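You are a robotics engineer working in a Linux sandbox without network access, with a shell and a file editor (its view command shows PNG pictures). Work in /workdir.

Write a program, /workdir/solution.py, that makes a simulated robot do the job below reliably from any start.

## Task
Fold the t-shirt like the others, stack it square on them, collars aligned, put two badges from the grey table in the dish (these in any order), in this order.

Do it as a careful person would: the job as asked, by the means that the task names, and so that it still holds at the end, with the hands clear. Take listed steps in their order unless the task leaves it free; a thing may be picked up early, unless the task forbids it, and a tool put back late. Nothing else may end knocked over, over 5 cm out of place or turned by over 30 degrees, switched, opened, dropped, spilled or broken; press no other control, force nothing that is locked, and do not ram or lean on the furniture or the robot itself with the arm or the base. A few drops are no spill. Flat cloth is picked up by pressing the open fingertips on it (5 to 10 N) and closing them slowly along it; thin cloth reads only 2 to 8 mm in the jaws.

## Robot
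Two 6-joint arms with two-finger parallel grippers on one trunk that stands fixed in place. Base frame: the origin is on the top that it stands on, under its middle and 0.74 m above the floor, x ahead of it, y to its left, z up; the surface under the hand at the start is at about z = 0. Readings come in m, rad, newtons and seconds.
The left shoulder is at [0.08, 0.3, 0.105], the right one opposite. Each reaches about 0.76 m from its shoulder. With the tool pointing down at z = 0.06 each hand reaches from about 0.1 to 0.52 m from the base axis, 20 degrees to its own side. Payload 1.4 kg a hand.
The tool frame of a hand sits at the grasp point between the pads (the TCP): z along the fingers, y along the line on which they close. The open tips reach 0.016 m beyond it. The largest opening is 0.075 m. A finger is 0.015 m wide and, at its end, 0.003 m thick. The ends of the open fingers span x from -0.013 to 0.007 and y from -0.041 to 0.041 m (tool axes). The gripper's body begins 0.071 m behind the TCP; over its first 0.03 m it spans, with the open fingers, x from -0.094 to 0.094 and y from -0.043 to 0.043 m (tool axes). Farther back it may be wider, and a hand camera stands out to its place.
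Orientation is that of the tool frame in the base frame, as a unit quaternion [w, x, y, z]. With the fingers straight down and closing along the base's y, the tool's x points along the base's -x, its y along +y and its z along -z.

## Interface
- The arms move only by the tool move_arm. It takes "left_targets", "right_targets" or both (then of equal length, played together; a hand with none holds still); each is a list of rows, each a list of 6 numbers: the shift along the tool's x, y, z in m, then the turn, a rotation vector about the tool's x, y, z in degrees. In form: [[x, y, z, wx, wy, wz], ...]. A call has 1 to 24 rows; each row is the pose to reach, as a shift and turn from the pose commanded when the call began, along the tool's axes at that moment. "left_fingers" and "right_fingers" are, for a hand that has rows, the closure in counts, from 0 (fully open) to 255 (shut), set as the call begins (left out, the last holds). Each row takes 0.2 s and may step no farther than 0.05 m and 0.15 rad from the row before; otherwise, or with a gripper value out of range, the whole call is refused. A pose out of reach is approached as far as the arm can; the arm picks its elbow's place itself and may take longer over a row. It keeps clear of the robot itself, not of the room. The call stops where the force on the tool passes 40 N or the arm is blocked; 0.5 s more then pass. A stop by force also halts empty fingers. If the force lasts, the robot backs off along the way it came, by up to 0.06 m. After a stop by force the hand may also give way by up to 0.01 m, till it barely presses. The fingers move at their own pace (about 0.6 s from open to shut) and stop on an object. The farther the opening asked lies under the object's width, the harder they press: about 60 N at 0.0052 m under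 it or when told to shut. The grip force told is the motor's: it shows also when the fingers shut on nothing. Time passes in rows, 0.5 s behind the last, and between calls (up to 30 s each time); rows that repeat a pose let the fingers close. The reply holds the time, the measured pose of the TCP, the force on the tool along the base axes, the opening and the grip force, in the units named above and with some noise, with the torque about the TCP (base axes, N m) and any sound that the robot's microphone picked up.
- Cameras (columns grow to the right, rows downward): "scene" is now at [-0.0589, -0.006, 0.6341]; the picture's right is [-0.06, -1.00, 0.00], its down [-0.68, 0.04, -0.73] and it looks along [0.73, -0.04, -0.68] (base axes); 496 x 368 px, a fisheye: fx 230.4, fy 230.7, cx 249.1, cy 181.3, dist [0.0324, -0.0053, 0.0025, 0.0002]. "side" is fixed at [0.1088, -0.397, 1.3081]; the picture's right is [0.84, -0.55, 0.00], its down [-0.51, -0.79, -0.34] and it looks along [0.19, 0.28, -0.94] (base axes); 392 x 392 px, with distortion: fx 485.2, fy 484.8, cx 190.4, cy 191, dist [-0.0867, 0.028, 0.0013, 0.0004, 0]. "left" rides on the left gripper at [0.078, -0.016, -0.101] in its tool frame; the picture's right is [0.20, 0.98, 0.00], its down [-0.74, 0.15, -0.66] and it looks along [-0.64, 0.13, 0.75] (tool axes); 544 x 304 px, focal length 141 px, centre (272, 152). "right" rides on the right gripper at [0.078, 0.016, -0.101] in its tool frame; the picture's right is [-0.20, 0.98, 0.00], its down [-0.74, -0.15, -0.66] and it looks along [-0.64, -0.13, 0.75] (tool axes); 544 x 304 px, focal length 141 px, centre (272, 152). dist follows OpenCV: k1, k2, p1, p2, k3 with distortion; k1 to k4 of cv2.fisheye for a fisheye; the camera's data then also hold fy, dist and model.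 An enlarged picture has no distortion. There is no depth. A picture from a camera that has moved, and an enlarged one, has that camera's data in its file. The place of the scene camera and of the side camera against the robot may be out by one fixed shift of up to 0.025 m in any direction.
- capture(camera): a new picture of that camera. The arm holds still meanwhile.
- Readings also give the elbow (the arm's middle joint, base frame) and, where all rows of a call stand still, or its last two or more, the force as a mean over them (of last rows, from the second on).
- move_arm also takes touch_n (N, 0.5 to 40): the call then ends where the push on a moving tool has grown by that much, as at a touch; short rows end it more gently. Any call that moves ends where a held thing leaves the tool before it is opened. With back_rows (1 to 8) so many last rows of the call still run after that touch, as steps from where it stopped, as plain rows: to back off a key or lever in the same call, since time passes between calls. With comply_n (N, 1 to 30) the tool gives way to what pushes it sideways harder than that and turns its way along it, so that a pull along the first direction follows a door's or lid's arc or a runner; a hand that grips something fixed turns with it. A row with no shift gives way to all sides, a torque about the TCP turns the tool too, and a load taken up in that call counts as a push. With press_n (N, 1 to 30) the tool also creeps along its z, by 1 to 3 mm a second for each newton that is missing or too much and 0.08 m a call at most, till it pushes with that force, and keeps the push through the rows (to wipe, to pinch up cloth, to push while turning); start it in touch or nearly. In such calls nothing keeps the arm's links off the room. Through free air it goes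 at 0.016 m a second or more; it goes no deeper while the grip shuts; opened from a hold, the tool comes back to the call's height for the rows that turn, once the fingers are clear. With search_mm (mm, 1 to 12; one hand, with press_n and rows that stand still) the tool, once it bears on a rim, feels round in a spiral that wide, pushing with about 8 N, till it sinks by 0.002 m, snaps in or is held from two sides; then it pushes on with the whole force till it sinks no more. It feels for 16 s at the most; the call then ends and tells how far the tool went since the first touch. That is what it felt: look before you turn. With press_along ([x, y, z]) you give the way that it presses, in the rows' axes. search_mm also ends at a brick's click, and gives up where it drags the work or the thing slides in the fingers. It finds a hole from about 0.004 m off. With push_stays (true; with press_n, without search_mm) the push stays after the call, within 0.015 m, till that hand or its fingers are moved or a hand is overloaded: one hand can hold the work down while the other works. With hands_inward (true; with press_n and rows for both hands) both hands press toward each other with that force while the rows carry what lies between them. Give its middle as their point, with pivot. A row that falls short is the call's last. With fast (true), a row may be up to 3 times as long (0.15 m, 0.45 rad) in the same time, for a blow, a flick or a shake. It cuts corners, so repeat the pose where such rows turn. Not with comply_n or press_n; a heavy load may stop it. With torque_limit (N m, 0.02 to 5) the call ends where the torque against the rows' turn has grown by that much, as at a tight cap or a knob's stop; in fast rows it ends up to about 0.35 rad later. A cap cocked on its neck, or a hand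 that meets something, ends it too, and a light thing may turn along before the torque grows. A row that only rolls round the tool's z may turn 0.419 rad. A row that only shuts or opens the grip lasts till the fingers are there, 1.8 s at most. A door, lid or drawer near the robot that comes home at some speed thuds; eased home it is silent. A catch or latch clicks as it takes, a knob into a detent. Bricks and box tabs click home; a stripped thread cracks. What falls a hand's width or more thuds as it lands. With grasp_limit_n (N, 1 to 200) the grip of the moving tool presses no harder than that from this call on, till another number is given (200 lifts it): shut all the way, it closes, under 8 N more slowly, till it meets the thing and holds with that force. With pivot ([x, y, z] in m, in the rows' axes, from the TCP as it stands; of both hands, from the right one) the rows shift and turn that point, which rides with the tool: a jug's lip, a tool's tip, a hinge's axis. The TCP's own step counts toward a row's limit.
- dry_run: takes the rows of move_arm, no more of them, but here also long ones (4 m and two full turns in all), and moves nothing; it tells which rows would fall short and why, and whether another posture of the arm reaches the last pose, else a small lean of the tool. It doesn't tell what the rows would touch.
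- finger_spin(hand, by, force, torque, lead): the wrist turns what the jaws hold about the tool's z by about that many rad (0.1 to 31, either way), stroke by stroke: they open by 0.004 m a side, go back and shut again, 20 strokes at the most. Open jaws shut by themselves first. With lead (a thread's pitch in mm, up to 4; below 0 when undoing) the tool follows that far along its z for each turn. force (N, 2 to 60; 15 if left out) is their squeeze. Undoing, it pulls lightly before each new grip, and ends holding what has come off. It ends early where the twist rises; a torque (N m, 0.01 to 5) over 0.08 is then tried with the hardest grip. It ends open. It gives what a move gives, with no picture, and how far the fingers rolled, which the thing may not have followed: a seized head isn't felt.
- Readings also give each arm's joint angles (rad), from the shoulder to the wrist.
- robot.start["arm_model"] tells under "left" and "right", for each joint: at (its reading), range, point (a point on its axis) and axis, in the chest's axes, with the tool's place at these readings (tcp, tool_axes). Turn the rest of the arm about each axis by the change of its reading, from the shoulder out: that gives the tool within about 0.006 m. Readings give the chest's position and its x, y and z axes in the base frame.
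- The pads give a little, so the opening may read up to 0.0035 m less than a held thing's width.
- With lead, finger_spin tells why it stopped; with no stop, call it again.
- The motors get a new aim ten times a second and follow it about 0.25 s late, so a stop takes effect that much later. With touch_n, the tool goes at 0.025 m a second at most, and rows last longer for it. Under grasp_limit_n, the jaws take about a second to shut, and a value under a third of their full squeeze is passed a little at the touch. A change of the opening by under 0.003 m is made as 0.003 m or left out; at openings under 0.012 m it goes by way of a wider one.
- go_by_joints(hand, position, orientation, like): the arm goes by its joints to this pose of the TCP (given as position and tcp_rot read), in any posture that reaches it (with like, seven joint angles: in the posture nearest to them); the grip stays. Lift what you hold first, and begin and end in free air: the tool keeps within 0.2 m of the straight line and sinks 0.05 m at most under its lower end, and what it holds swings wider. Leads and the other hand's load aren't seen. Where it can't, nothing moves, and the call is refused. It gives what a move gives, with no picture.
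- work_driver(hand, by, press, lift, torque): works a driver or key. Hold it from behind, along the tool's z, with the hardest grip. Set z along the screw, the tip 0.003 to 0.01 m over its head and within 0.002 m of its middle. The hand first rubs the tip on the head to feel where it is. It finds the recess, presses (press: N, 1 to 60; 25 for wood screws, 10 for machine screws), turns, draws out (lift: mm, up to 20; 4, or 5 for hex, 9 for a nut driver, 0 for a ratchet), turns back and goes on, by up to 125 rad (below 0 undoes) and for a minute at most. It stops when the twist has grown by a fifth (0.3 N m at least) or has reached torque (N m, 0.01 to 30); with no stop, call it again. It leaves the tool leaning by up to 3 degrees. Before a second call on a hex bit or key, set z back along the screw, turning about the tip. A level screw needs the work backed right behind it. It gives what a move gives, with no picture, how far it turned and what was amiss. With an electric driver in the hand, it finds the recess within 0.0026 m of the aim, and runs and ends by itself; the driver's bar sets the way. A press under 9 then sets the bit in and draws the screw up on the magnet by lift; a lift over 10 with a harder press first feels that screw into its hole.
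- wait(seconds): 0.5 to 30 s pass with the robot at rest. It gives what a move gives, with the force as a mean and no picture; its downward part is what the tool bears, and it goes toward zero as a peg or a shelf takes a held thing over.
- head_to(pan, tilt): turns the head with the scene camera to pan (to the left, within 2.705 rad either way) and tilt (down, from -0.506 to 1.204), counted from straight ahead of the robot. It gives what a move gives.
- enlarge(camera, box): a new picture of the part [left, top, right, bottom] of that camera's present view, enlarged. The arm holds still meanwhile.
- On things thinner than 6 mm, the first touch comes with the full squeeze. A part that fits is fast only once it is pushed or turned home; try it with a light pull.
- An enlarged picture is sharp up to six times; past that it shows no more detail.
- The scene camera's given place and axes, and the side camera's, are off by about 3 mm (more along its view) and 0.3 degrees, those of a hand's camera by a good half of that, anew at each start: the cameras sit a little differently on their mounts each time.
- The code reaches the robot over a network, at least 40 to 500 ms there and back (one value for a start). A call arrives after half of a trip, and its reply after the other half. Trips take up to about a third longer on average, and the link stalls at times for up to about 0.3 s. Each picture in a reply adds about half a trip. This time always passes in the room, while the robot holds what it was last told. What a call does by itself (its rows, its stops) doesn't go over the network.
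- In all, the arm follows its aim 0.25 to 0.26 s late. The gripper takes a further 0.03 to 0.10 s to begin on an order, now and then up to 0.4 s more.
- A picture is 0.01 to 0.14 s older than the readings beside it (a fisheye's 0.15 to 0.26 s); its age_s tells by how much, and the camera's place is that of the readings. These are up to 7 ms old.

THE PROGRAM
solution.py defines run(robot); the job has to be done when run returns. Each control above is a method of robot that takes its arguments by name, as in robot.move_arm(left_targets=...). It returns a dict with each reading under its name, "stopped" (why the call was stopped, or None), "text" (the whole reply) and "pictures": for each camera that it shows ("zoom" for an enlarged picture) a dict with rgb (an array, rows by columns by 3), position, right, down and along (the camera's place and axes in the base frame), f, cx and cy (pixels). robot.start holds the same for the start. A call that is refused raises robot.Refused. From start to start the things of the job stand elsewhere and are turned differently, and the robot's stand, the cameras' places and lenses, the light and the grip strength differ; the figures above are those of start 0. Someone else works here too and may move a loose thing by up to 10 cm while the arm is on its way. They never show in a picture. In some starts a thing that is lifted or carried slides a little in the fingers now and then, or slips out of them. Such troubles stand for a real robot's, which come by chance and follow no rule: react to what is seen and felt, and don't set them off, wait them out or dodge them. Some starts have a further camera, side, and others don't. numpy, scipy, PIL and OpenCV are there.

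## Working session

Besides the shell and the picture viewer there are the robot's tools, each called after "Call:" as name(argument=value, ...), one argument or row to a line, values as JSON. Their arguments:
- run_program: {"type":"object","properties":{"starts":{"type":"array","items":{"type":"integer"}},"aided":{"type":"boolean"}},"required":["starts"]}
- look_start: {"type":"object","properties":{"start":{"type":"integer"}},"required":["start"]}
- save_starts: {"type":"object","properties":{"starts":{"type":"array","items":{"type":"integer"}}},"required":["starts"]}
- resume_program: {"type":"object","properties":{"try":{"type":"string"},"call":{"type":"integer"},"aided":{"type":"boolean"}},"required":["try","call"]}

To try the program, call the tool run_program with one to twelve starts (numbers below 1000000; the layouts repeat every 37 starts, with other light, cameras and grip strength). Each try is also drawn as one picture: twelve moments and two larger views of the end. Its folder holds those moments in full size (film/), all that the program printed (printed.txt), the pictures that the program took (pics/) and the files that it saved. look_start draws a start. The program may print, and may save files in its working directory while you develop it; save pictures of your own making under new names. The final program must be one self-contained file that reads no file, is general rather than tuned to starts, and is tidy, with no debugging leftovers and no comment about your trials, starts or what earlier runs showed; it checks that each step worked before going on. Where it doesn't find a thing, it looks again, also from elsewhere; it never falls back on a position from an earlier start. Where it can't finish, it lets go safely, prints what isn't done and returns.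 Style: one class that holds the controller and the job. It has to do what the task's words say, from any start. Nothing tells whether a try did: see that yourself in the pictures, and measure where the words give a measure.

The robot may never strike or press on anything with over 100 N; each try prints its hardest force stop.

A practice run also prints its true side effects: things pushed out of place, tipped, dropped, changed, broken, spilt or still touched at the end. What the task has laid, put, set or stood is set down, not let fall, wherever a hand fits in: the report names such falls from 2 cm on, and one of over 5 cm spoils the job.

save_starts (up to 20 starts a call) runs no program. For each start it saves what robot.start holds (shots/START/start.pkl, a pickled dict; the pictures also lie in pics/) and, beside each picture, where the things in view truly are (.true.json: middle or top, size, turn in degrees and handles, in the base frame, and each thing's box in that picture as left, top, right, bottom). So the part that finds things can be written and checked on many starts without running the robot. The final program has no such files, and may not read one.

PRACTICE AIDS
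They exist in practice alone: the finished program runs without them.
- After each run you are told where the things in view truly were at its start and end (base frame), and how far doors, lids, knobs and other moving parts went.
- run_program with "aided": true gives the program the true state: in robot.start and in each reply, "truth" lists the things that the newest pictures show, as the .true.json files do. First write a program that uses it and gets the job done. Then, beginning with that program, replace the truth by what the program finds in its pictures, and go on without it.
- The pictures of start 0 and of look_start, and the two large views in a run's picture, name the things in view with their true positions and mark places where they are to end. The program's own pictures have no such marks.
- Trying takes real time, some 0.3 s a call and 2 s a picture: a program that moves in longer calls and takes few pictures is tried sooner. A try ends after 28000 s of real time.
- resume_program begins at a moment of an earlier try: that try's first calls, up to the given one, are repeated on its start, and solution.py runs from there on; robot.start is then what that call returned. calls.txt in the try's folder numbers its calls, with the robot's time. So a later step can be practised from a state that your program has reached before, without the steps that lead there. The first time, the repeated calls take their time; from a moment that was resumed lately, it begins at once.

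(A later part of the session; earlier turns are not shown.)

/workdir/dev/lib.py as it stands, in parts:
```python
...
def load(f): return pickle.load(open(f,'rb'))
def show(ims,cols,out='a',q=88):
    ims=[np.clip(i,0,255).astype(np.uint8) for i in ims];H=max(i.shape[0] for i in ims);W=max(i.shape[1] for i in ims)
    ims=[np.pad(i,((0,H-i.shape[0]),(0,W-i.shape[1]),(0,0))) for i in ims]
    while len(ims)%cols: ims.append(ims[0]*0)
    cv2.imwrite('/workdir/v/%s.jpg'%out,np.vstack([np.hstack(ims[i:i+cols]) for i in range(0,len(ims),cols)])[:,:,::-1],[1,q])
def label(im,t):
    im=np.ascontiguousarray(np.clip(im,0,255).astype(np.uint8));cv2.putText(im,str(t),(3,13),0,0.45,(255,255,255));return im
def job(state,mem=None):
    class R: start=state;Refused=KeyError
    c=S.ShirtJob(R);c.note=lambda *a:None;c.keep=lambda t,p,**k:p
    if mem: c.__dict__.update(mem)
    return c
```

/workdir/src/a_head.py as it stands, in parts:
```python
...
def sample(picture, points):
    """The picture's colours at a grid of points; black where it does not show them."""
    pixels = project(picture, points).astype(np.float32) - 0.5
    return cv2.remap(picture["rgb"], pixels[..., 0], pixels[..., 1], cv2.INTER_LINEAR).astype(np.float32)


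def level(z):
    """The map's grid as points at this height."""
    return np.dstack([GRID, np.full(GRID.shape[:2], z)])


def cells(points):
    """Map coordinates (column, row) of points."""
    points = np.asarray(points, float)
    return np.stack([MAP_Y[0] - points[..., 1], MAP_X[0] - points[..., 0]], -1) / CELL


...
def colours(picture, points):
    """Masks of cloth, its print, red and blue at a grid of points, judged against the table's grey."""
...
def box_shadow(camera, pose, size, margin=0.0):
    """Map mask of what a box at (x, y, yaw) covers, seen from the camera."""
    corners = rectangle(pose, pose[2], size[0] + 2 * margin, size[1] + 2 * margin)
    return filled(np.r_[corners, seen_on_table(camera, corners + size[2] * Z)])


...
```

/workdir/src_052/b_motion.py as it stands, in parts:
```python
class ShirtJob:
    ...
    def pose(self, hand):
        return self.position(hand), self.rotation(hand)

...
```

```bash
cd /workdir/src; cat h_fold.py; cat e_pile.py
```

```text
    # ---------------------------------------------------------------- folding

    def swing(self, hand, pose, spot, goal, twist, lean):
        """The grip at a spot of the shirt's side, and the arc that turns it over to a goal."""
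        side = SIDE[hand]
        spot, goal = on_table(pose, np.array([spot, goal]) * [1, side])
        hold = np.r_[spot, pose[2] - side * twist + np.pi / 2]
        point, rotation = self.table_grip(hand, hold, 0.0, hold[2] - np.pi / 2 - self.azimuth(hand, hold))
        shift, rise = at_height(goal - spot, 0.006), 0.012 + 0.3 * distance(spot, goal)
        return [self.reachable(hand, point + shift * (1 - np.cos(angle)) / 2 + rise * np.sin(angle) * Z,
                               about(heading(pose[2]), side * lean * angle / np.pi) @ rotation)
                for angle in np.linspace(0, np.pi, 7)]

    def turn_over(self, hand, pose, local, station):
        """Pinch the shirt's side at a station along it, or a little farther out, and turn it over the fold line.

        The hem's corner is turned over a line that runs to the armpit, so as not to drag the sleeve along.
        """
        hem = np.percentile(local[:, 0], 1)
        armpit = local[np.argmax(local[:, 1] - (np.abs(local[:, 0] - 0.215) > 0.01))]
        for farther, twist, lean in itertools.product((0.0, 0.02, 0.04), (0.0, 0.45), (0.4, 0.1)):
            along = station + farther
            spot = np.array([along, np.max(local[np.abs(local[:, 0] - along) < 0.006, 1], initial=0.1) - 0.011])
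            across = min(2 * fold_line(along) + 0.008 - spot[1], spot[1] - 0.05)
            if station < 0.09 and spot[1] > 0.115:
                normal = heading(bearing(armpit - [hem, 0.066]) + np.pi / 2)[:2]
                along, across = spot - 2 * max((spot - armpit) @ normal, 0.028) * normal
            with contextlib.suppress(RuntimeError):
                arc = self.swing(hand, pose, spot, [along, across], twist, lean)
                if self.feasible({hand: self.route(hand, arc[0], height=0.12) + arc[1:]}):
                    self.note('turn', hand, spot, along, across, farther, twist, lean)
                    break
                self.note('no turn', farther, twist, lean, self.state['text'][-170:])
        else:
            raise RuntimeError("the hand cannot reach the shirt's side")
        self.pinch({hand: arc[0]}, opening=0.036)
        self.move({hand: arc[1:]}, speed=0.15)
        self.release([hand], back=0.025)

    def fold_sides(self, pose):
        """Turn the hem's corners and the sleeves of the flat shirt over, and then whatever still stands out."""
        sleeve, hem, waist = (0.26, 0.45), (-0.05, 0.09), (0.09, 0.26)
        cloth = None
        for ((low, high), leeway), hand in itertools.product(
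                ((hem, 0.012), (sleeve, 0.012), (sleeve, 0.035), (hem, 0.035), (waist, 0.033)), HANDS[::-1]):
            if cloth is None:
                cloth = in_frame(pose, GRID[self.look_at_shirt()["cloth"]])
                self.note('profile', [np.percentile(cloth[np.abs(cloth[:, 0] - u) < 0.01, 1], [1, 99]).round(3).tolist() for u in (0.05, 0.12, 0.2, 0.28, 0.36) if np.any(np.abs(cloth[:, 0] - u) < 0.01)], self.shirt(), self.calls)
            local = cloth * [1, SIDE[hand]]
            beyond = local[(local[:, 1] > fold_line(local[:, 0]) + leeway) & (local[:, 0] > low) & (local[:, 0] < high)]
            if len(beyond) > 40:
                station = (beyond[np.argmax(beyond @ [0.4, 1]), 0] - 0.004 if low > 0.2 else
                           beyond[:, 0].mean() if low > 0 else beyond[:, 0].min() + 0.035)
                self.turn_over(hand, pose, local, station)
                cloth = None

    def look_at_strip(self):
        """Pose (middle, yaw), length and width of the shirt with its sides folded."""
        middle, yaw, length, width = self.measure_folded(self.look_at_shirt(0.008)["cloth"])
        self.note('strip', middle, yaw, length, width, self.calls)
        if length < 0.3 or width > 0.235:
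            raise RuntimeError("the shirt does not lie as a strip")
        return np.r_[middle[:2], yaw], length, width

    def pull_strip(self):
        """Draw the strip toward the robot by its hem, if its shoulders hang over the table's edge."""
        strip, length, _ = self.look_at_strip()
        hem = on_table(strip, [0.012 - length / 2, 0])
        way = min(hem[0] + 0.425 - self.table_far, hem[0] - 0.095)
        if way > 0.02:
            self.pinch({"right": self.table_grip("right", np.r_[hem, strip[2]], 0.5)})
            self.move({"right": [self.shifted("right", 0.008 * Z - way * heading(strip[2]))]}, speed=0.1)
            self.release(["right"])

    def fold_in_half(self):
        """Lift the shoulders of the folded strip and lay them over its hem."""
        strip, length, width = self.look_at_strip()
        middle, yaw, along = at_height(strip, 0), strip[2], heading(strip[2])
        edge = middle + min(length / 2 - 0.018, (self.table_far - 0.018 - middle[0]) / along[0]) * along
        span = min(width, 0.19) - 0.035
        self.pinch(self.corner_grips(edge + (TIPS + 0.002) * Z, yaw, span, (0.7, 0.7)))
        span += 0.008
        self.carry_cloth([self.corner_grips(edge + z * Z, yaw, span, (0.6, 0.6), forward)
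                          for z, forward in ((0.12, 0.3), (0.25, 0.7))])
        lying = in_frame(strip, GRID[self.see_shirt(0.008)["cloth"]])
        hem = np.percentile(lying[:, 0], 0.5)
        aside = np.mean(np.percentile(lying[lying[:, 0] < hem + 0.07, 1], [2, 98]))
        self.note('hem', hem, aside)
        end = at_height(on_table(strip, [hem + length - 0.436, aside]), 0)
        self.carry_cloth([self.corner_grips(end + ahead * along + z * Z, yaw, span, (lean, lean), forward)
                          for ahead, z, lean, forward in ((0.17, 0.2, 0.5, 0.9), (0.07, 0.125, 0.45, 1.0), (0.0, 0.06, 0.4, 1.0))])
        self.release(back=0.03)

    def look_at_package(self):
        """Pose, length and width of the folded shirt and the pose of its print, if it is folded like the others."""
        view = self.look_at_shirt(0.012)
        middle, yaw, length, width = self.measure_folded(view["cloth"])
        pose, mark = np.r_[middle[:2], yaw], print_pose(view, view["cloth"])
        local = in_frame(pose, GRID[view["cloth"]])
        stations = np.arange(0.045 - length / 2, length / 2 - 0.01, 0.01)
        sides = np.array([np.abs(np.percentile(local[np.abs(local[:, 0] - along) < 0.006, 1], [0, 100])) for along in stations])
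        bulge = np.max(sides.max(0) - np.median(sides, axis=0))
        fill, (ahead, aside, skew) = area(view["cloth"]) / length / width, relative(pose, mark)
        self.note('package', pose, length, width, 'fill', fill, 'bulge', bulge, 'letters', ahead + length / 2, aside, skew, area(view["stripes"]), area(view["letters"]), self.shirt(), self.calls)
        if not (0.19 < length < 0.26 and 0.15 < width < 0.22 and fill > 0.85 and abs(aside) < 0.03 and bulge < 0.03):
            raise RuntimeError("the shirt is not folded neatly")
        return pose, length, width, mark

    def stack(self):
        """Lift the folded shirt by the corners of its fold and draw it onto the pile."""
        pose, length, width, mark = self.look_at_package()
        yaw, inset, span, leans = pose[2], 0.018, width - 0.036, (0.2, 0.7)
        edge = at_height(pose, 0) + (length / 2 - inset) * heading(yaw)
        self.pinch(self.corner_grips(edge + (TIPS + 0.002) * Z, yaw, span, leans), opening=0.05)
        span += 0.008
        self.carry_cloth([self.corner_grips(edge - back * heading(yaw) + z * Z, yaw, span, leans, forward)
                          for back, z, forward in ((0.01, 0.1, 0.1), (0.06, 0.19, 0.3), (0.12, 0.3, 0.5))])
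        self.keep('hang', self.close_up([[0.3, y, z] for y in (-0.2, 0.35) for z in (0, 0.4)]))

        def over_pile(ahead, z, forward):
            spot = at_height(self.pile, PILE[2] + z) + ahead * heading(self.pile[2])
            return self.corner_grips(spot, self.pile[2], span, leans, forward)

        near, far = -PILE[0] / 2 - PILE_MARGIN, length / 2 - inset - 0.016
        self.carry_cloth([over_pile(near - 0.015, 0.24, 0.5), over_pile(near - 0.015, 0.19, 0.4)])
        self.keep('hang', self.close_up([[0.3, y, z] for y in (0.0, 0.45) for z in (0, 0.35)]))
        self.stacked = True
        self.carry_cloth([over_pile(near + 0.06, 0.155, 0.3), over_pile(near + 0.14, 0.095, 0.1),
                          over_pile(far, TIPS + 0.008, 0.0)], speed=0.12)
        self.note('laid', self.info('left'), self.info('right'))
        self.release(back=0.02)
        self.check_stack(relative(mark, pose))

    def check_stack(self, middle):
        """See that the shirt, whose middle lies so against its print, is square on the pile, with nothing hanging down."""
        self.park()
        picture = self.keep('stack', self.close_up(rectangle(self.pile, 0, 0.4, 0.4) + 0.05 * Z))
        size = (*PILE[:2], PILE[2] + PACKAGE_HEIGHT)
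        bounds = box_shadow(picture["position"], self.pile, size, PILE_MARGIN + 0.02)
        stray = solid(colours(picture, level(0))["cloth"], 0.004) & ~bounds & (GRID[..., 0] < self.table_far + 0.08)
        mark = print_pose(colours(picture, level(size[2])), filled(rectangle(self.pile, 0, 0.3, 0.3)))
        self.pile_by_print = relative(mark, self.pile)
        offset = relative(self.pile, compose(mark, middle))
        self.note('stacked', area(stray), offset, self.pile, self.slabs(), self.shirt(), [t['centre'] for t in self.true('yellow t-shirt')])
        if area(stray) > 0.002 or np.any(np.abs(offset) > [0.04, 0.04, 0.3]):
            raise RuntimeError("the shirt does not lie square on the pile")

    def unstack(self):
        """Take the shirt off the pile again."""
        self.park()
        try:
            self.see_shirt(0.004)
        except RuntimeError:
            self.cloth_middle = self.pile[:2]
            self.pinch({"left": self.aimed("left", at_height(self.pile, PILE[2] + TIPS + 0.008))})
            self.move({"left": [self.aimed("left", at_height(self.pile, 0.42), 0.7)]})
            self.let_go()
        else:
            self.draw_out(GRID[self.see_shirt(0.004)["cloth"]])
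        self.stacked, self.pile_by_print = False, None

    # ---------------------------------------------------------------- the job

    def make_room(self):
        """Slide the pile aside if the spread shirt would reach it."""
        pile = self.look_at_pile()
        spread = morph(shirt_shape(np.array([self.hem_line() - 0.02, self.middle, 0.0])), cv2.MORPH_DILATE, 0.025)
        if area(spread & filled(rectangle(pile, pile[2], *np.add(PILE[:2], 2 * PILE_MARGIN)))) > 0.001:
            goal = np.array([0.28, min(self.middle + 0.335, self.table_left - 0.19), 0.0])
            self.shift_pile(goal, [0.035, 0.022, 0.25], np.zeros_like(spread))

    def fetch_pile(self):
        """Slide the pile to where both hands reach over it."""
        package = self.look_at_shirt(0.012)["cloth"]
        goal = np.array([0.39, np.clip(GRID[package][:, 1].max() + 0.14, 0.24, 0.3), -0.08])
        self.shift_pile(goal, [0.028, 0.045, 0.3], morph(package, cv2.MORPH_DILATE, 0.015))

    def return_pile(self):
        if self.pile_home is not None:
            self.shift_pile(self.pile_home, [0.025, 0.025, 0.25], np.zeros(GRID.shape[:2], bool))

    def attempt(self, step, *arguments, tries=3):
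        """Carry out a step; after a failure let go and begin it again."""
        for remaining in reversed(range(tries)):
            try:
                return step(*arguments)
            except RuntimeError as error:
                print(f"{step.__name__}: {error}")
                self.note('FAIL', step.__name__, error)
                self.let_go()
                if not remaining:
                    raise

    def fold_and_stack(self):
        if self.stacked:
            self.attempt(self.unstack)
        self.attempt(self.make_room)
        self.attempt(self.clear_table)
        pose = self.unfold()
        self.note('unfolded', self.calls)
        self.attempt(self.fold_sides, pose)
        self.attempt(self.pull_strip)
        self.attempt(self.fold_in_half, tries=2)
        self.look_at_package()
        self.attempt(self.fetch_pile)
        self.note('stacking', self.calls)
        self.attempt(self.stack, tries=2)

    def work(self):
        """Do the job, and tell what is left undone."""
        try:
            self.attempt(self.survey)
        except RuntimeError:
            print("Nothing is done: the table and the pile were not found.")
            return
        for step, undone in ((self.fold_and_stack, "the shirt is not folded and stacked"),
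                             (self.return_pile, "the pile is not back in its place"),
                             (self.return_dish, "the dish is not back in its place"),
                             (self.put_badges, "the two badges are not in the dish"),
                             (self.park, "the hands are not back at rest")):
            try:
                self.attempt(step, tries=self.tries if step == self.fold_and_stack else 3)
            except RuntimeError:
                print(f"Not done: {undone}.")

    # ---------------------------------------------------------------- the pile

    @staticmethod
    def strokes():
        """The arcs along which the fingertips steer the pile, in the pile's own frame.

        Each gives the pile's poses on the way, the fingers' (x, y, direction of push) from a step earlier on, and
        whether the fingers are shut. Spread, they steer surely; shut, they push straight where the wrist cannot
        turn them square to the pile.
        """
        courses, contacts, shut = [], [], []
        for side, bend in itertools.product(range(4), (None, 0, 1, -1, 2, -2, 3.2, -3.2, 4.5, -4.5, 6, -6)):
            shut.append(int(bend is None))
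            normal, depth, bend = side * np.pi / 2, PILE[side % 2] / 2 + PILE_MARGIN, (bend or 0) * (0.72, 0.9)[side % 2]
            turns = bend * STROKE_STEP * np.arange(17)
            way = np.r_[0, np.cumsum(STROKE_STEP * np.exp(1j * (normal + (turns[1:] + turns[:-1]) / 2)))]
            course = np.c_[way.real, way.imag, turns]
            touch = compose(np.array([0, 0, normal]), np.array([-depth, -0.007 * bend, 0]))
            contacts.append(np.r_[[compose(touch, -0.024 * X)], compose(course, touch)])
            courses.append(course[1:])
        return np.array(courses), np.array(contacts), np.array(shut)

    def pushing(self, places, shut):
        """The left hand's poses for pushing at places (x, y, direction), the fingers' straight edges ahead.

        Also tells how awkward each is: infinitely where it cannot be done.
        """
        leans, tilts = np.reshape(np.meshgrid([0.2, 0.06, 0.0, -0.1, -0.2], [0.0, 0.15, 0.3, 0.45]), (2, -1))
        x, y, normal = np.moveaxis(places[..., None, :], -1, 0)
        azimuth = np.arctan2(y - self.base("left")[1], x - self.base("left")[0])
        roll = wrap(normal + np.pi - azimuth)
        twist = np.asarray(shut)[..., None] * (np.clip(roll, -1.8, 1.8) - roll)
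        rotations = (about(Z, azimuth) @ about(Y, -tilts) @ about(Z, roll) @ about(Y, leans) @ about(Z, twist) @ DOWN)
        points = np.stack(np.broadcast_arrays(x, y, self.push_height + 0.04 * np.abs(rotations[..., 2, 1]) * (twist == 0)), -1)
        margin = np.minimum(*(self.joints("left", points + lift * Z, rotations)[1] for lift in (0, 0.05)))
        gap = self.wall_gap("left", points, rotations)
        able = (margin > 0.08) & self.off_base("left", points, rotations) & (gap > 0.005)
        slant = 0.06 + 0.15 * np.abs(twist) - rotations[..., 0, 2] * np.cos(normal) - rotations[..., 1, 2] * np.sin(normal)
        strain = np.where(able & (slant < 0.51), 6 * slant ** 2 + 3 * tilts ** 2 + 50 * np.maximum(0.028 - gap, 0), np.inf)
        best = (*np.indices(strain.shape[:-1]), np.argmin(strain, axis=-1))
        return points[best], rotations[best], strain[best]

    def stroke_costs(self, piles, blocked, strain):
        """For poses of the pile: where each stroke takes it, and at what cost. The hand's strain is told by a function."""
        courses, contacts, shut = self.strokes()
        after, places = (compose(piles[:, None, None], ways) for ways in (courses, contacts))
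        lengths = STROKE_STEP * np.arange(after.shape[2])
        stuck = blocked[lattice_index(after)] & (lengths > 0) | (shut[:, None] * lengths > 0.09)
        costs = 1 + lengths + 0.4 * courses[..., 2] ** 2 + 0.3 * shut[:, None]
        costs = costs + np.maximum.accumulate(strain(places, shut[:, None]), axis=-1)[..., 2:]
        return after, np.where(np.logical_or.accumulate(stuck, axis=-1), np.inf, costs)

    def plan_pushes(self, goal, slack, keep_off):
        """Over the lattice of the pile's poses: which are blocked, and how many strokes each is from the goal.

        As a stroke ends a little off its aim, each pose is given the mean of its neighbours.
        """
        def meets(mask, points):
            spots = [cells(compose(LATTICE, np.r_[point, 0])).T[::-1] for point in points]
            return np.any([ndimage.map_coordinates(mask, spot, order=0, mode="nearest") for spot in spots], axis=0)

        taken = keep_off | (GRID[..., 1] > self.table_left) | (GRID[..., 0] < 0.0)
        taken |= (GRID[..., 0] < 0.11) & (GRID[..., 1] < 0.41)
        rim = np.array(list(itertools.product((-1, 0, 1), repeat=2))) * (np.array(PILE[:2]) / 2 + PILE_MARGIN)
        blocked = meets(taken, rim) | (LATTICE[:, 0] > self.table_far - 0.085) | (LATTICE[:, 1] < 0.05)
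        strain = np.concatenate([self.pushing(places[:, None], [0, 1])[2] for places in np.array_split(LATTICE, 80)])
        strain[meets(keep_off, [[0, 0.04], [0, -0.04]])] = np.inf
        free, steps = np.nonzero(~blocked)[0], [0, 1, 2, 4, 6, 8, 11, 15]
        parts = [self.stroke_costs(LATTICE[part], blocked, lambda places, shut: strain[lattice_index(places), shut])
                 for part in np.array_split(free, 40)]
        ends = np.concatenate([lattice_index(after[:, :, steps]) for after, _ in parts])
        costs = np.concatenate([np.float32(cost[:, :, steps]) for _, cost in parts])
        miss = self.miss(LATTICE, goal, slack)
        values = resting = np.where(miss < 1, 0.6 * miss ** 2, 20).astype(np.float32)
        for _ in range(14):
            means = ndimage.gaussian_filter(values.reshape(LATTICE_SHAPE), 0.55, mode=("nearest", "nearest", "wrap"))
            values = resting.copy()
            values[free] = np.minimum(resting[free], (costs + means.ravel()[ends]).min((1, 2)))
        return blocked, means

    @staticmethod
    def miss(pile, goal, slack):
        """How far the pile is from a pose, counted in slacks (x, y, yaw)."""
        error = pile - goal
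        error[..., 2] = wrap(error[..., 2])
        return np.linalg.norm(error / slack, axis=-1)

    def choose_stroke(self, blocked, values, failed):
        """The best stroke that the arm can make: its number, the pile's poses, the fingers' places and the hand's poses.

        It begins well behind the pile if there is room, as the lower shirts may stand out.
        """
        _, contacts, shut = self.strokes()
        (after,), (costs,) = self.stroke_costs(self.pile[None], blocked, lambda *touch: self.pushing(*touch)[2])
        costs += ndimage.map_coordinates(values, np.moveaxis(lattice_cells(after), -1, 0), order=1, mode="grid-wrap")
        costs[failed] += 2
        for stroke, behind in itertools.product(np.argsort(costs.min(1))[:12], (0.025, 0.012, 0.0)):
            step = np.argmin(costs[stroke])
            places = compose(self.pile, contacts[stroke, :step + 3])
            places[0] = compose(places[0], -behind * X)
            points, rotations, strain = self.pushing(places, shut[stroke])
            path = [(points[k], rotations[k]) for k in np.r_[0, np.unique(np.linspace(1, step + 2, 7).astype(int))]]
            if (costs[stroke, step] < 20 and (not behind or strain[0] < strain[1] + 0.8)
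                    and self.feasible({"left": self.route("left", self.shifted("left", 0.08 * Z, path[0])) + path})):
                self.note('push', stroke, step, behind, relative(self.pile, after[stroke, step]), costs[stroke, step], [p[1][2, :2].round(2).tolist() for p in (path[0], path[-1])], self.wall_gap('left', *path[0]))
                return stroke, [self.pile, self.pile, *after[stroke]], places, path, shut[stroke]
        raise RuntimeError("no way was found to slide the pile")

    def push_pile(self, piles, places, path, shut):
        """Make a stroke; whether the fingers got through it without catching on the table or on a shirt."""
        above = self.shifted("left", 0.08 * Z, path[0])
        self.travel({"left": above}, opening=0.006 if shut else FULL_OPENING)
        done = self.lower("left", path[0])
        if done:
            try:
                self.move({"left": path[1:]}, speed=0.1, skips=0)
            except RuntimeError:
                self.push_height += 0.002 if self.position("left")[2] < self.push_height + 0.004 else -0.002
                done = False
        reached = np.argmin([distance(place, self.position("left")) for place in places])
        self.pile = piles[reached]
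        back = self.off_wall("left", self.shifted("left", -0.018 * heading(places[reached, 2])), 0.005)
        self.move({"left": [back, self.shifted("left", 0.08 * Z, back)]})
        return done

    def shift_pile(self, goal, slack, keep_off):
        """Bring the pile to within the slack of a pose and not into a mask, looking after each stroke."""
        plan, failed = None, []
        for _ in range(18):
            pile = self.look_at_pile()
            if self.miss(pile, goal, slack) < 1:
                return
            if self.pile_home is None:
                self.pile_home = pile
            plan = plan or self.plan_pushes(goal, slack, keep_off)
            stroke, *way = self.choose_stroke(*plan, failed)
            failed = [] if self.push_pile(*way) else failed + [stroke]
        raise RuntimeError("the pile did not get to its place")
```

```bash
cd /workdir/dev; cat lib.py; cat ed.py; ls ../runs/057_start25 | head -60; cat ../runs/057_start25/log.txt | cut -c1-260
```

```text
import sys,pickle,glob,os,numpy as np,cv2,importlib.util
sp=importlib.util.spec_from_file_location('sol','/workdir/solution.py');S=importlib.util.module_from_spec(sp);sp.loader.exec_module(S)
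def load(f): return pickle.load(open(f,'rb'))
def show(ims,cols,out='a',q=88):
    ims=[np.clip(i,0,255).astype(np.uint8) for i in ims];H=max(i.shape[0] for i in ims);W=max(i.shape[1] for i in ims)
    ims=[np.pad(i,((0,H-i.shape[0]),(0,W-i.shape[1]),(0,0))) for i in ims]
    while len(ims)%cols: ims.append(ims[0]*0)
    cv2.imwrite('/workdir/v/%s.jpg'%out,np.vstack([np.hstack(ims[i:i+cols]) for i in range(0,len(ims),cols)])[:,:,::-1],[1,q])
def label(im,t):
    im=np.ascontiguousarray(np.clip(im,0,255).astype(np.uint8));cv2.putText(im,str(t),(3,13),0,0.45,(255,255,255));return im
def job(state,mem=None):
    class R: start=state;Refused=KeyError
    c=S.ShirtJob(R);c.note=lambda *a:None;c.keep=lambda t,p,**k:p
    if mem: c.__dict__.update(mem)
    return c
import re
def sub(f,old,new,n=1):
    s=open('/workdir/src/'+f).read();assert old in s,(f,old[:60]);open('/workdir/src/'+f,'w').write(s.replace(old,new) if n==0 else s.replace(old,new,n))
def func(f,name,new):
    """replace a def (method or function) by new text"""
    s=open('/workdir/src/'+f).read()
    m=re.search(r'^( *)(@staticmethod\n *)?def %s\(.*?(?=^\1(?:def |@)|\Z)'%name,s,re.S|re.M);assert m,name
    old=m.group(0);tail=old[len(old.rstrip('\n')):]
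    open('/workdir/src/'+f,'w').write(s[:m.start()]+(new.strip('\n')+tail if new else '')+s[m.end():])
calls.txt
film
film.png
k01_survey.jpg
k01_survey.pkl
k02_survey.jpg
k02_survey.pkl
k03_survey.jpg
k03_survey.pkl
k04_pile.jpg
k04_pile.pkl
k05_pile.jpg
k05_pile.pkl
k06_things.jpg
k06_things.pkl
k07_red.jpg
k07_red.pkl
k08_red.jpg
k08_red.pkl
k09_red.jpg
k09_red.pkl
k10_red.jpg
k10_red.pkl
k11_red.jpg
k11_red.pkl
k12_red.jpg
k12_red.pkl
k13_hover.jpg
k13_hover.pkl
k14_carried.jpg
k14_carried.pkl
k15_things.jpg
k15_things.pkl
k16_red.jpg
k16_red.pkl
k17_red.jpg
k17_red.pkl
k18_red.jpg
k18_red.pkl
k19_red.jpg
k19_red.pkl
k20_red.jpg
k20_red.pkl
k21_hover.jpg
k21_hover.pkl
k22_carried.jpg
k22_carried.pkl
k23_things.jpg
k23_things.pkl
k24_red.jpg
k24_red.pkl
k25_red.jpg
k25_red.pkl
k26_red.jpg
k26_red.pkl
k27_red.jpg
k27_red.pkl
k28_red.jpg
k28_red.pkl
k29_hover.jpg
[   14|   15| 12] survey [-0.005, 0.0, -0.011] 0.644 0.46 -0.734 [0.268, -0.363, 3.34] 0.7
[   23|   22| 17] pile seen [0.268, 0.365, 2.945] 0.775 []
[   27|   34| 25] things [0.527, -0.219, 1.43] [[0.339, -0.254, 2.269], [0.115, -0.078, 0.489]] 0.0 [('b', 0.338, -0.254, 0.008, 2.32), ('b', 0.114, -0.078, 0.008, -2.67)]
[   43|   40| 31] took r p[0.339, -0.253, 0.019] f[-0.9, 0.5, 1.8] gap0.0330
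[   50|   48| 35] put r p[0.529, -0.194, 0.024] f[5.8, -1.0, 0.6] gap0.0330
[   56|   59| 44] things [0.525, -0.219, 1.427] [[0.115, -0.078, 0.489]] 1.028 [('b', 0.53, -0.197, 0.012, 3.05), ('b', 0.114, -0.078, 0.008, -2.67)]
[   72|   67| 50] took r p[0.115, -0.073, 0.022] f[-1.0, 1.8, 2.8] gap0.0332
[   82|   77| 54] put r p[0.521, -0.244, 0.026] f[6.3, -1.1, 1.5] gap0.0332
[   88|   89| 63] things [0.526, -0.219, 1.444] [[0.325, -0.465, 0.0]] 2.118 [('b', 0.53, -0.197, 0.012, 3.05), ('b', 0.513, -0.244, 0.012, 3.11)]
[  102|   95| 69] took r p[0.326, -0.466, 0.022] f[2.1, 1.3, 1.0] gap0.0000
[  108|  104| 77] things [0.526, -0.219, 1.419] [] 2.105 [('b', 0.53, -0.197, 0.012, 3.05), ('b', 0.513, -0.244, 0.012, 3.11)]
[  108|  105| 78] done [('b', 0.53, -0.197, 0.012, 3.05), ('b', 0.513, -0.244, 0.012, 3.11)]
```

```bash
cd /workdir/dev; cat > t_red.py <<'E'
from lib import *
# colour of true badge tops vs all other "red" cells, over saved starts
fs=sorted(glob.glob('../runs/*/k*_things.pkl'))
print(len(fs))
import random
random.seed(1)
seen={}
for f in fs:
    seen.setdefault(f.split('/')[2].split('_')[1],f)
rows=[]
for st,f in sorted(seen.items(),key=lambda t:int(t[0][5:])):
    pic,state,mem,ex=load(f)
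    m=mem['mirror']
    T=[t for t in state.get('truth',[]) if t['name']=='badge']
    pts=S.level(0);rgb=S.sample(pic,pts)
    plain = (rgb.min(-1) > 0.7 * rgb.max(-1)) & (rgb.min(-1) > 45)
    grey = np.median(rgb[plain], axis=0)
    r,g,b=np.moveaxis((rgb+4)/(grey+4),-1,0)
    red=S.colours(pic,pts)['red']
    near=np.zeros_like(red);core=np.zeros_like(red)
    for t in T:
        p=np.array([t['centre'][0],m*t['centre'][1],m*np.radians(t['yaw'])])
        near|=S.box_shadow(pic['position'],p,S.BADGE,0.015);core|=S.box_shadow(pic['position'],p,S.BADGE,-0.004)
    ratio=r/g
    a=ratio[core&red];o=ratio[red&~near]
    print(st,len(T),'badge r/g',np.percentile(a,[5,50,95]).round(2) if len(a) else None,'b/g',np.median((b/g)[core&red]).round(2) if len(a) else None,'other',len(o),np.percentile(o,[50,95,99.5]).round(2) if len(o) else None,np.median((b/g)[red&~near]).round(2) if len(o) else None)
E
python3 t_red.py
```

```text
850
start0 2 badge r/g [1.3  1.78 2.54] b/g 0.98 other 879 [2.57 3.5  3.64] 0.99
start1 2 badge r/g [1.27 1.76 2.6 ] b/g 0.99 other 0 None None
start2 2 badge r/g [1.25 1.51 1.99] b/g 1.0 other 1920 [3.03 4.89 5.81] 0.99
start3 2 badge r/g [1.29 1.94 2.83] b/g 0.98 other 944 [2.66 3.91 4.53] 1.0
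start4 2 badge r/g [1.28 1.61 2.42] b/g 1.0 other 0 None None
start5 2 badge r/g [1.28 1.64 2.41] b/g 0.99 other 0 None None
start6 2 badge r/g [1.28 1.65 2.32] b/g 1.0 other 2450 [3.18 5.62 6.8 ] 0.96
start7 2 badge r/g [1.34 1.87 2.92] b/g 0.97 other 0 None None
start8 2 badge r/g [1.31 1.91 2.63] b/g 0.97 other 0 None None
start9 2 badge r/g [1.28 1.97 3.  ] b/g 0.96 other 1710 [3.2  5.15 6.55] 0.97
start10 2 badge r/g [1.3  1.89 2.87] b/g 1.0 other 0 None None
start11 2 badge r/g [1.32 1.98 2.64] b/g 0.97 other 116 [2.   2.7  3.01] 0.98
start12 2 badge r/g [1.29 1.7  2.85] b/g 0.97 other 1743 [3.3  4.69 6.05] 0.95
start13 2 badge r/g [1.27 1.8  2.79] b/g 0.97 other 0 None None
start14 2 badge r/g [1.28 1.71 2.56] b/g 0.99 other 59 [1.58 2.04 2.09] 0.98
start18 2 badge r/g [1.29 1.83 3.04] b/g 0.98 other 801 [2.59 3.65 4.02] 0.98
start20 2 badge r/g [1.29 1.63 2.61] b/g 0.97 other 2671 [3.31 5.69 6.83] 0.93
start21 2 badge r/g [1.31 1.98 3.  ] b/g 0.98 other 21732 [1.29 1.38 1.44] 0.83
start22 2 badge r/g [1.29 1.82 2.91] b/g 1.0 other 0 None None
start23 2 badge r/g [1.3  1.73 2.6 ] b/g 0.97 other 66 [1.59 2.14 2.18] 0.95
start25 2 badge r/g [1.31 1.76 2.68] b/g 1.0 other 21213 [1.28 1.38 1.42] 0.85
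start26 2 badge r/g [1.34 1.69 2.34] b/g 1.0 other 22035 [1.28 1.36 1.41] 0.82
start27 2 badge r/g [1.26 1.68 2.2 ] b/g 0.99 other 1817 [2.86 4.24 4.83] 0.98
start29 2 badge r/g [1.26 1.53 2.03] b/g 1.0 other 1675 [3.12 5.27 5.96] 0.96
start30 2 badge r/g [1.29 2.13 2.72] b/g 0.95 other 0 None None
start34 2 badge r/g [1.27 1.75 2.45] b/g 0.97 other 2280 [3.24 4.98 6.39] 0.94
```

```bash
cd /workdir/dev; cat > t_red2.py <<'E'
from lib import *
fs=sorted(glob.glob('../runs/*/k*_things.pkl'))
seen={}
for f in fs: seen.setdefault(f.split('/')[2].split('_')[1],f)
ims=[]
for st in ('start6','start20','start25','start34'):
    pic,state,mem,ex=load(seen[st]);ims.append(label(cv2.resize(pic['rgb'],None,fx=0.8,fy=0.8),st))
    print(pic['rgb'].shape,[ (t['name'],t.get('centre')) for t in state['truth'] if 'shirt' not in t['name']])
show(ims,2)
E
python3 t_red2.py
```

```text
(496, 496, 3) [('badge', [0.416, -0.609, 0.008]), ('badge dish', None), ('badge', [0.42, -0.301, 0.008]), ('dish', [0.145, -0.516, 0.015])]
(496, 496, 3) [('badge', [0.285, -0.534, 0.008]), ('badge dish', None), ('badge', [0.455, -0.304, 0.008]), ('dish', [0.104, -0.546, 0.015])]
(496, 496, 3) [('badge', [0.338, 0.254, 0.008]), ('badge dish', None), ('badge', [0.114, 0.078, 0.008])]
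(496, 496, 3) [('badge', [0.397, -0.503, 0.008]), ('badge dish', None), ('badge', [0.393, -0.348, 0.008]), ('dish', [0.072, -0.529, 0.015])]
```

View /workdir/v/a.jpg

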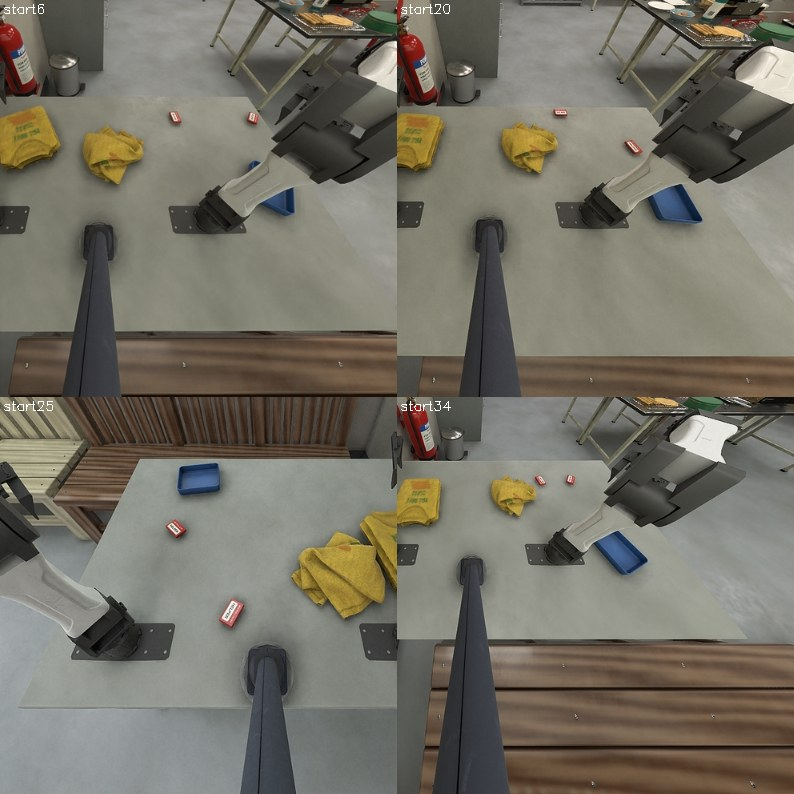

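```bash
cd /workdir/runs; grep -E "touched|things|took" 057_start12/log.txt | head -12 | cut -c1-220; sed -n 26,36p 057_start12/calls.txt | cut -c1-250; ls 057_*/k*_{hover,carried}.pkl | wc -l; grep -E "touched|took|put " 057_start27/log.txt | head -12 | cut -c1-200
```

```text
[   16|   20| 17] things [0.078, -0.557, 0.912] [[0.443, -0.646, 0.279], [0.528, -0.242, 0.314]] 0.0 [('d', 0.079, -0.559, 0.015, 0.93), ('b', 0.528, -0.241, 0.008, 0.24), ('b', 0.442, -0.646, 0.008, 0.3)]
[   25|   25| 22] touched r p[0.443, -0.645, 0.036] f[-5.5, 7.3, -1.7] gap0.0749
[   26|   26| 23] touched r p[0.442, -0.645, 0.036] f[-6.0, 5.3, -0.4] gap0.0749
[   32|   33| 29] things [0.078, -0.558, 0.985] [[0.442, -0.646, 0.314], [0.528, -0.242, 0.314]] 0.0 [('d', 0.079, -0.559, 0.015, 0.93), ('b', 0.528, -0.241, 0.008, 0.24), ('b', 0.442, -0.646, 0.008, 0.3)]
[   40|   38| 34] touched r p[0.442, -0.644, 0.037] f[-4.5, 5.7, 0.0] gap0.0749
[   41|   39| 35] touched r p[0.442, -0.644, 0.037] f[-2.4, 1.9, 1.7] gap0.0749
[   46|   46| 41] things [0.078, -0.557, 0.92] [[0.442, -0.646, 0.314], [0.528, -0.242, 0.314]] 0.0 [('d', 0.079, -0.559, 0.015, 0.93), ('b', 0.528, -0.241, 0.008, 0.24), ('b', 0.442, -0.646, 0.008, 0.3)]
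[   54|   50| 46] touched r p[0.43, -0.648, 0.05] f[-4.7, 4.5, -0.3] gap0.0540
[   56|   51| 47] touched r p[0.43, -0.647, 0.05] f[-5.4, 6.8, -0.4] gap0.0540
[   61|   58| 53] things [0.079, -0.558, 0.964] [[0.446, -0.652, 0.279], [0.528, -0.242, 0.314]] 0.0 [('d', 0.079, -0.559, 0.015, 0.93), ('b', 0.528, -0.241, 0.008, 0.24), ('b', 0.446, -0.652, 0.008, 0.3)]
[   70|   63| 58] touched r p[0.447, -0.652, 0.039] f[-6.1, 6.8, -0.3] gap0.0749
[   72|   64| 59] touched r p[0.447, -0.651, 0.039] f[-3.9, 5.2, 0.4] gap0.0749
26 31.5 s move_arm
27 31.7 s enlarge
28 32.2 s enlarge
29 32.7 s enlarge
30 33.3 s dry_run
31 36.0 s move_arm
32 36.2 s capture
33 37.3 s move_arm
34 40.0 s move_arm
35 41.4 s move_arm
36 42.3 s move_arm
38
[   36|   36| 30] took r p[0.448, -0.35, 0.025] f[-4.9, 1.2, -1.0] gap0.0338
[   43|   43| 34] touched r p[0.107, -0.492, 0.055] f[-0.7, 2.5, -0.5] gap0.0336
[   45|   44| 35] touched r p[0.106, -0.492, 0.055] f[0.1, -0.6, 1.2] gap0.0336
[   45|   44| 35] put r p[0.106, -0.492, 0.055] f[0.1, -0.6, 1.2] gap0.0336
[   70|   68| 55] took r p[0.466, -0.504, 0.021] f[2.1, -1.1, 0.3] gap0.0000
[   97|   93| 76] took r p[0.475, -0.534, 0.024] f[-3.2, 2.7, -0.3] gap0.0332
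[  105|  101| 80] touched r p[0.062, -0.52, 0.042] f[-0.4, -0.4, -1.0] gap0.0332
[  106|  102| 81] put r p[0.064, -0.52, 0.031] f[0.0, -1.1, 1.2] gap0.0332
```

```bash
cd /workdir/dev; cat > t_hand.py <<'E'
from lib import *
fs=[f for f in sorted(glob.glob('../runs/057_*/k*_hover.pkl')+glob.glob('../runs/057_*/k*_carried.pkl'))]
ims=[];n12=0
for f in fs:
    if 'start12' in f:
        n12+=1
        if n12>3: continue
    pic,state,mem,ex=load(f);c=job(state,mem);m=c.mirror
    p,R=c.pose('right')
    z=0.012 if 'hover' in f else p[2]-0.008
    mk=S.colours(pic,S.level(z));rgb=S.sample(pic,S.level(z))
    cc=S.cells(p).round().astype(int)
    rgb[mk['red']]=(255,0,255);rgb[mk['blue']]=(0,255,255)
    cv2.drawMarker(rgb,tuple(int(v) for v in cc),(0,255,0),0,8)
    crop=np.pad(rgb,((60,60),(60,60),(0,0)))[cc[1]:cc[1]+120,cc[0]:cc[0]+120]
    ims.append(label(np.hstack([cv2.resize(pic['rgb'][:,120:424],(240,240)),cv2.resize(crop,(240,240),interpolation=0)]),f[12:].replace('.pkl','')))
show(ims[:20],4)
E
python3 t_hand.py
```

```text
(no output)
```

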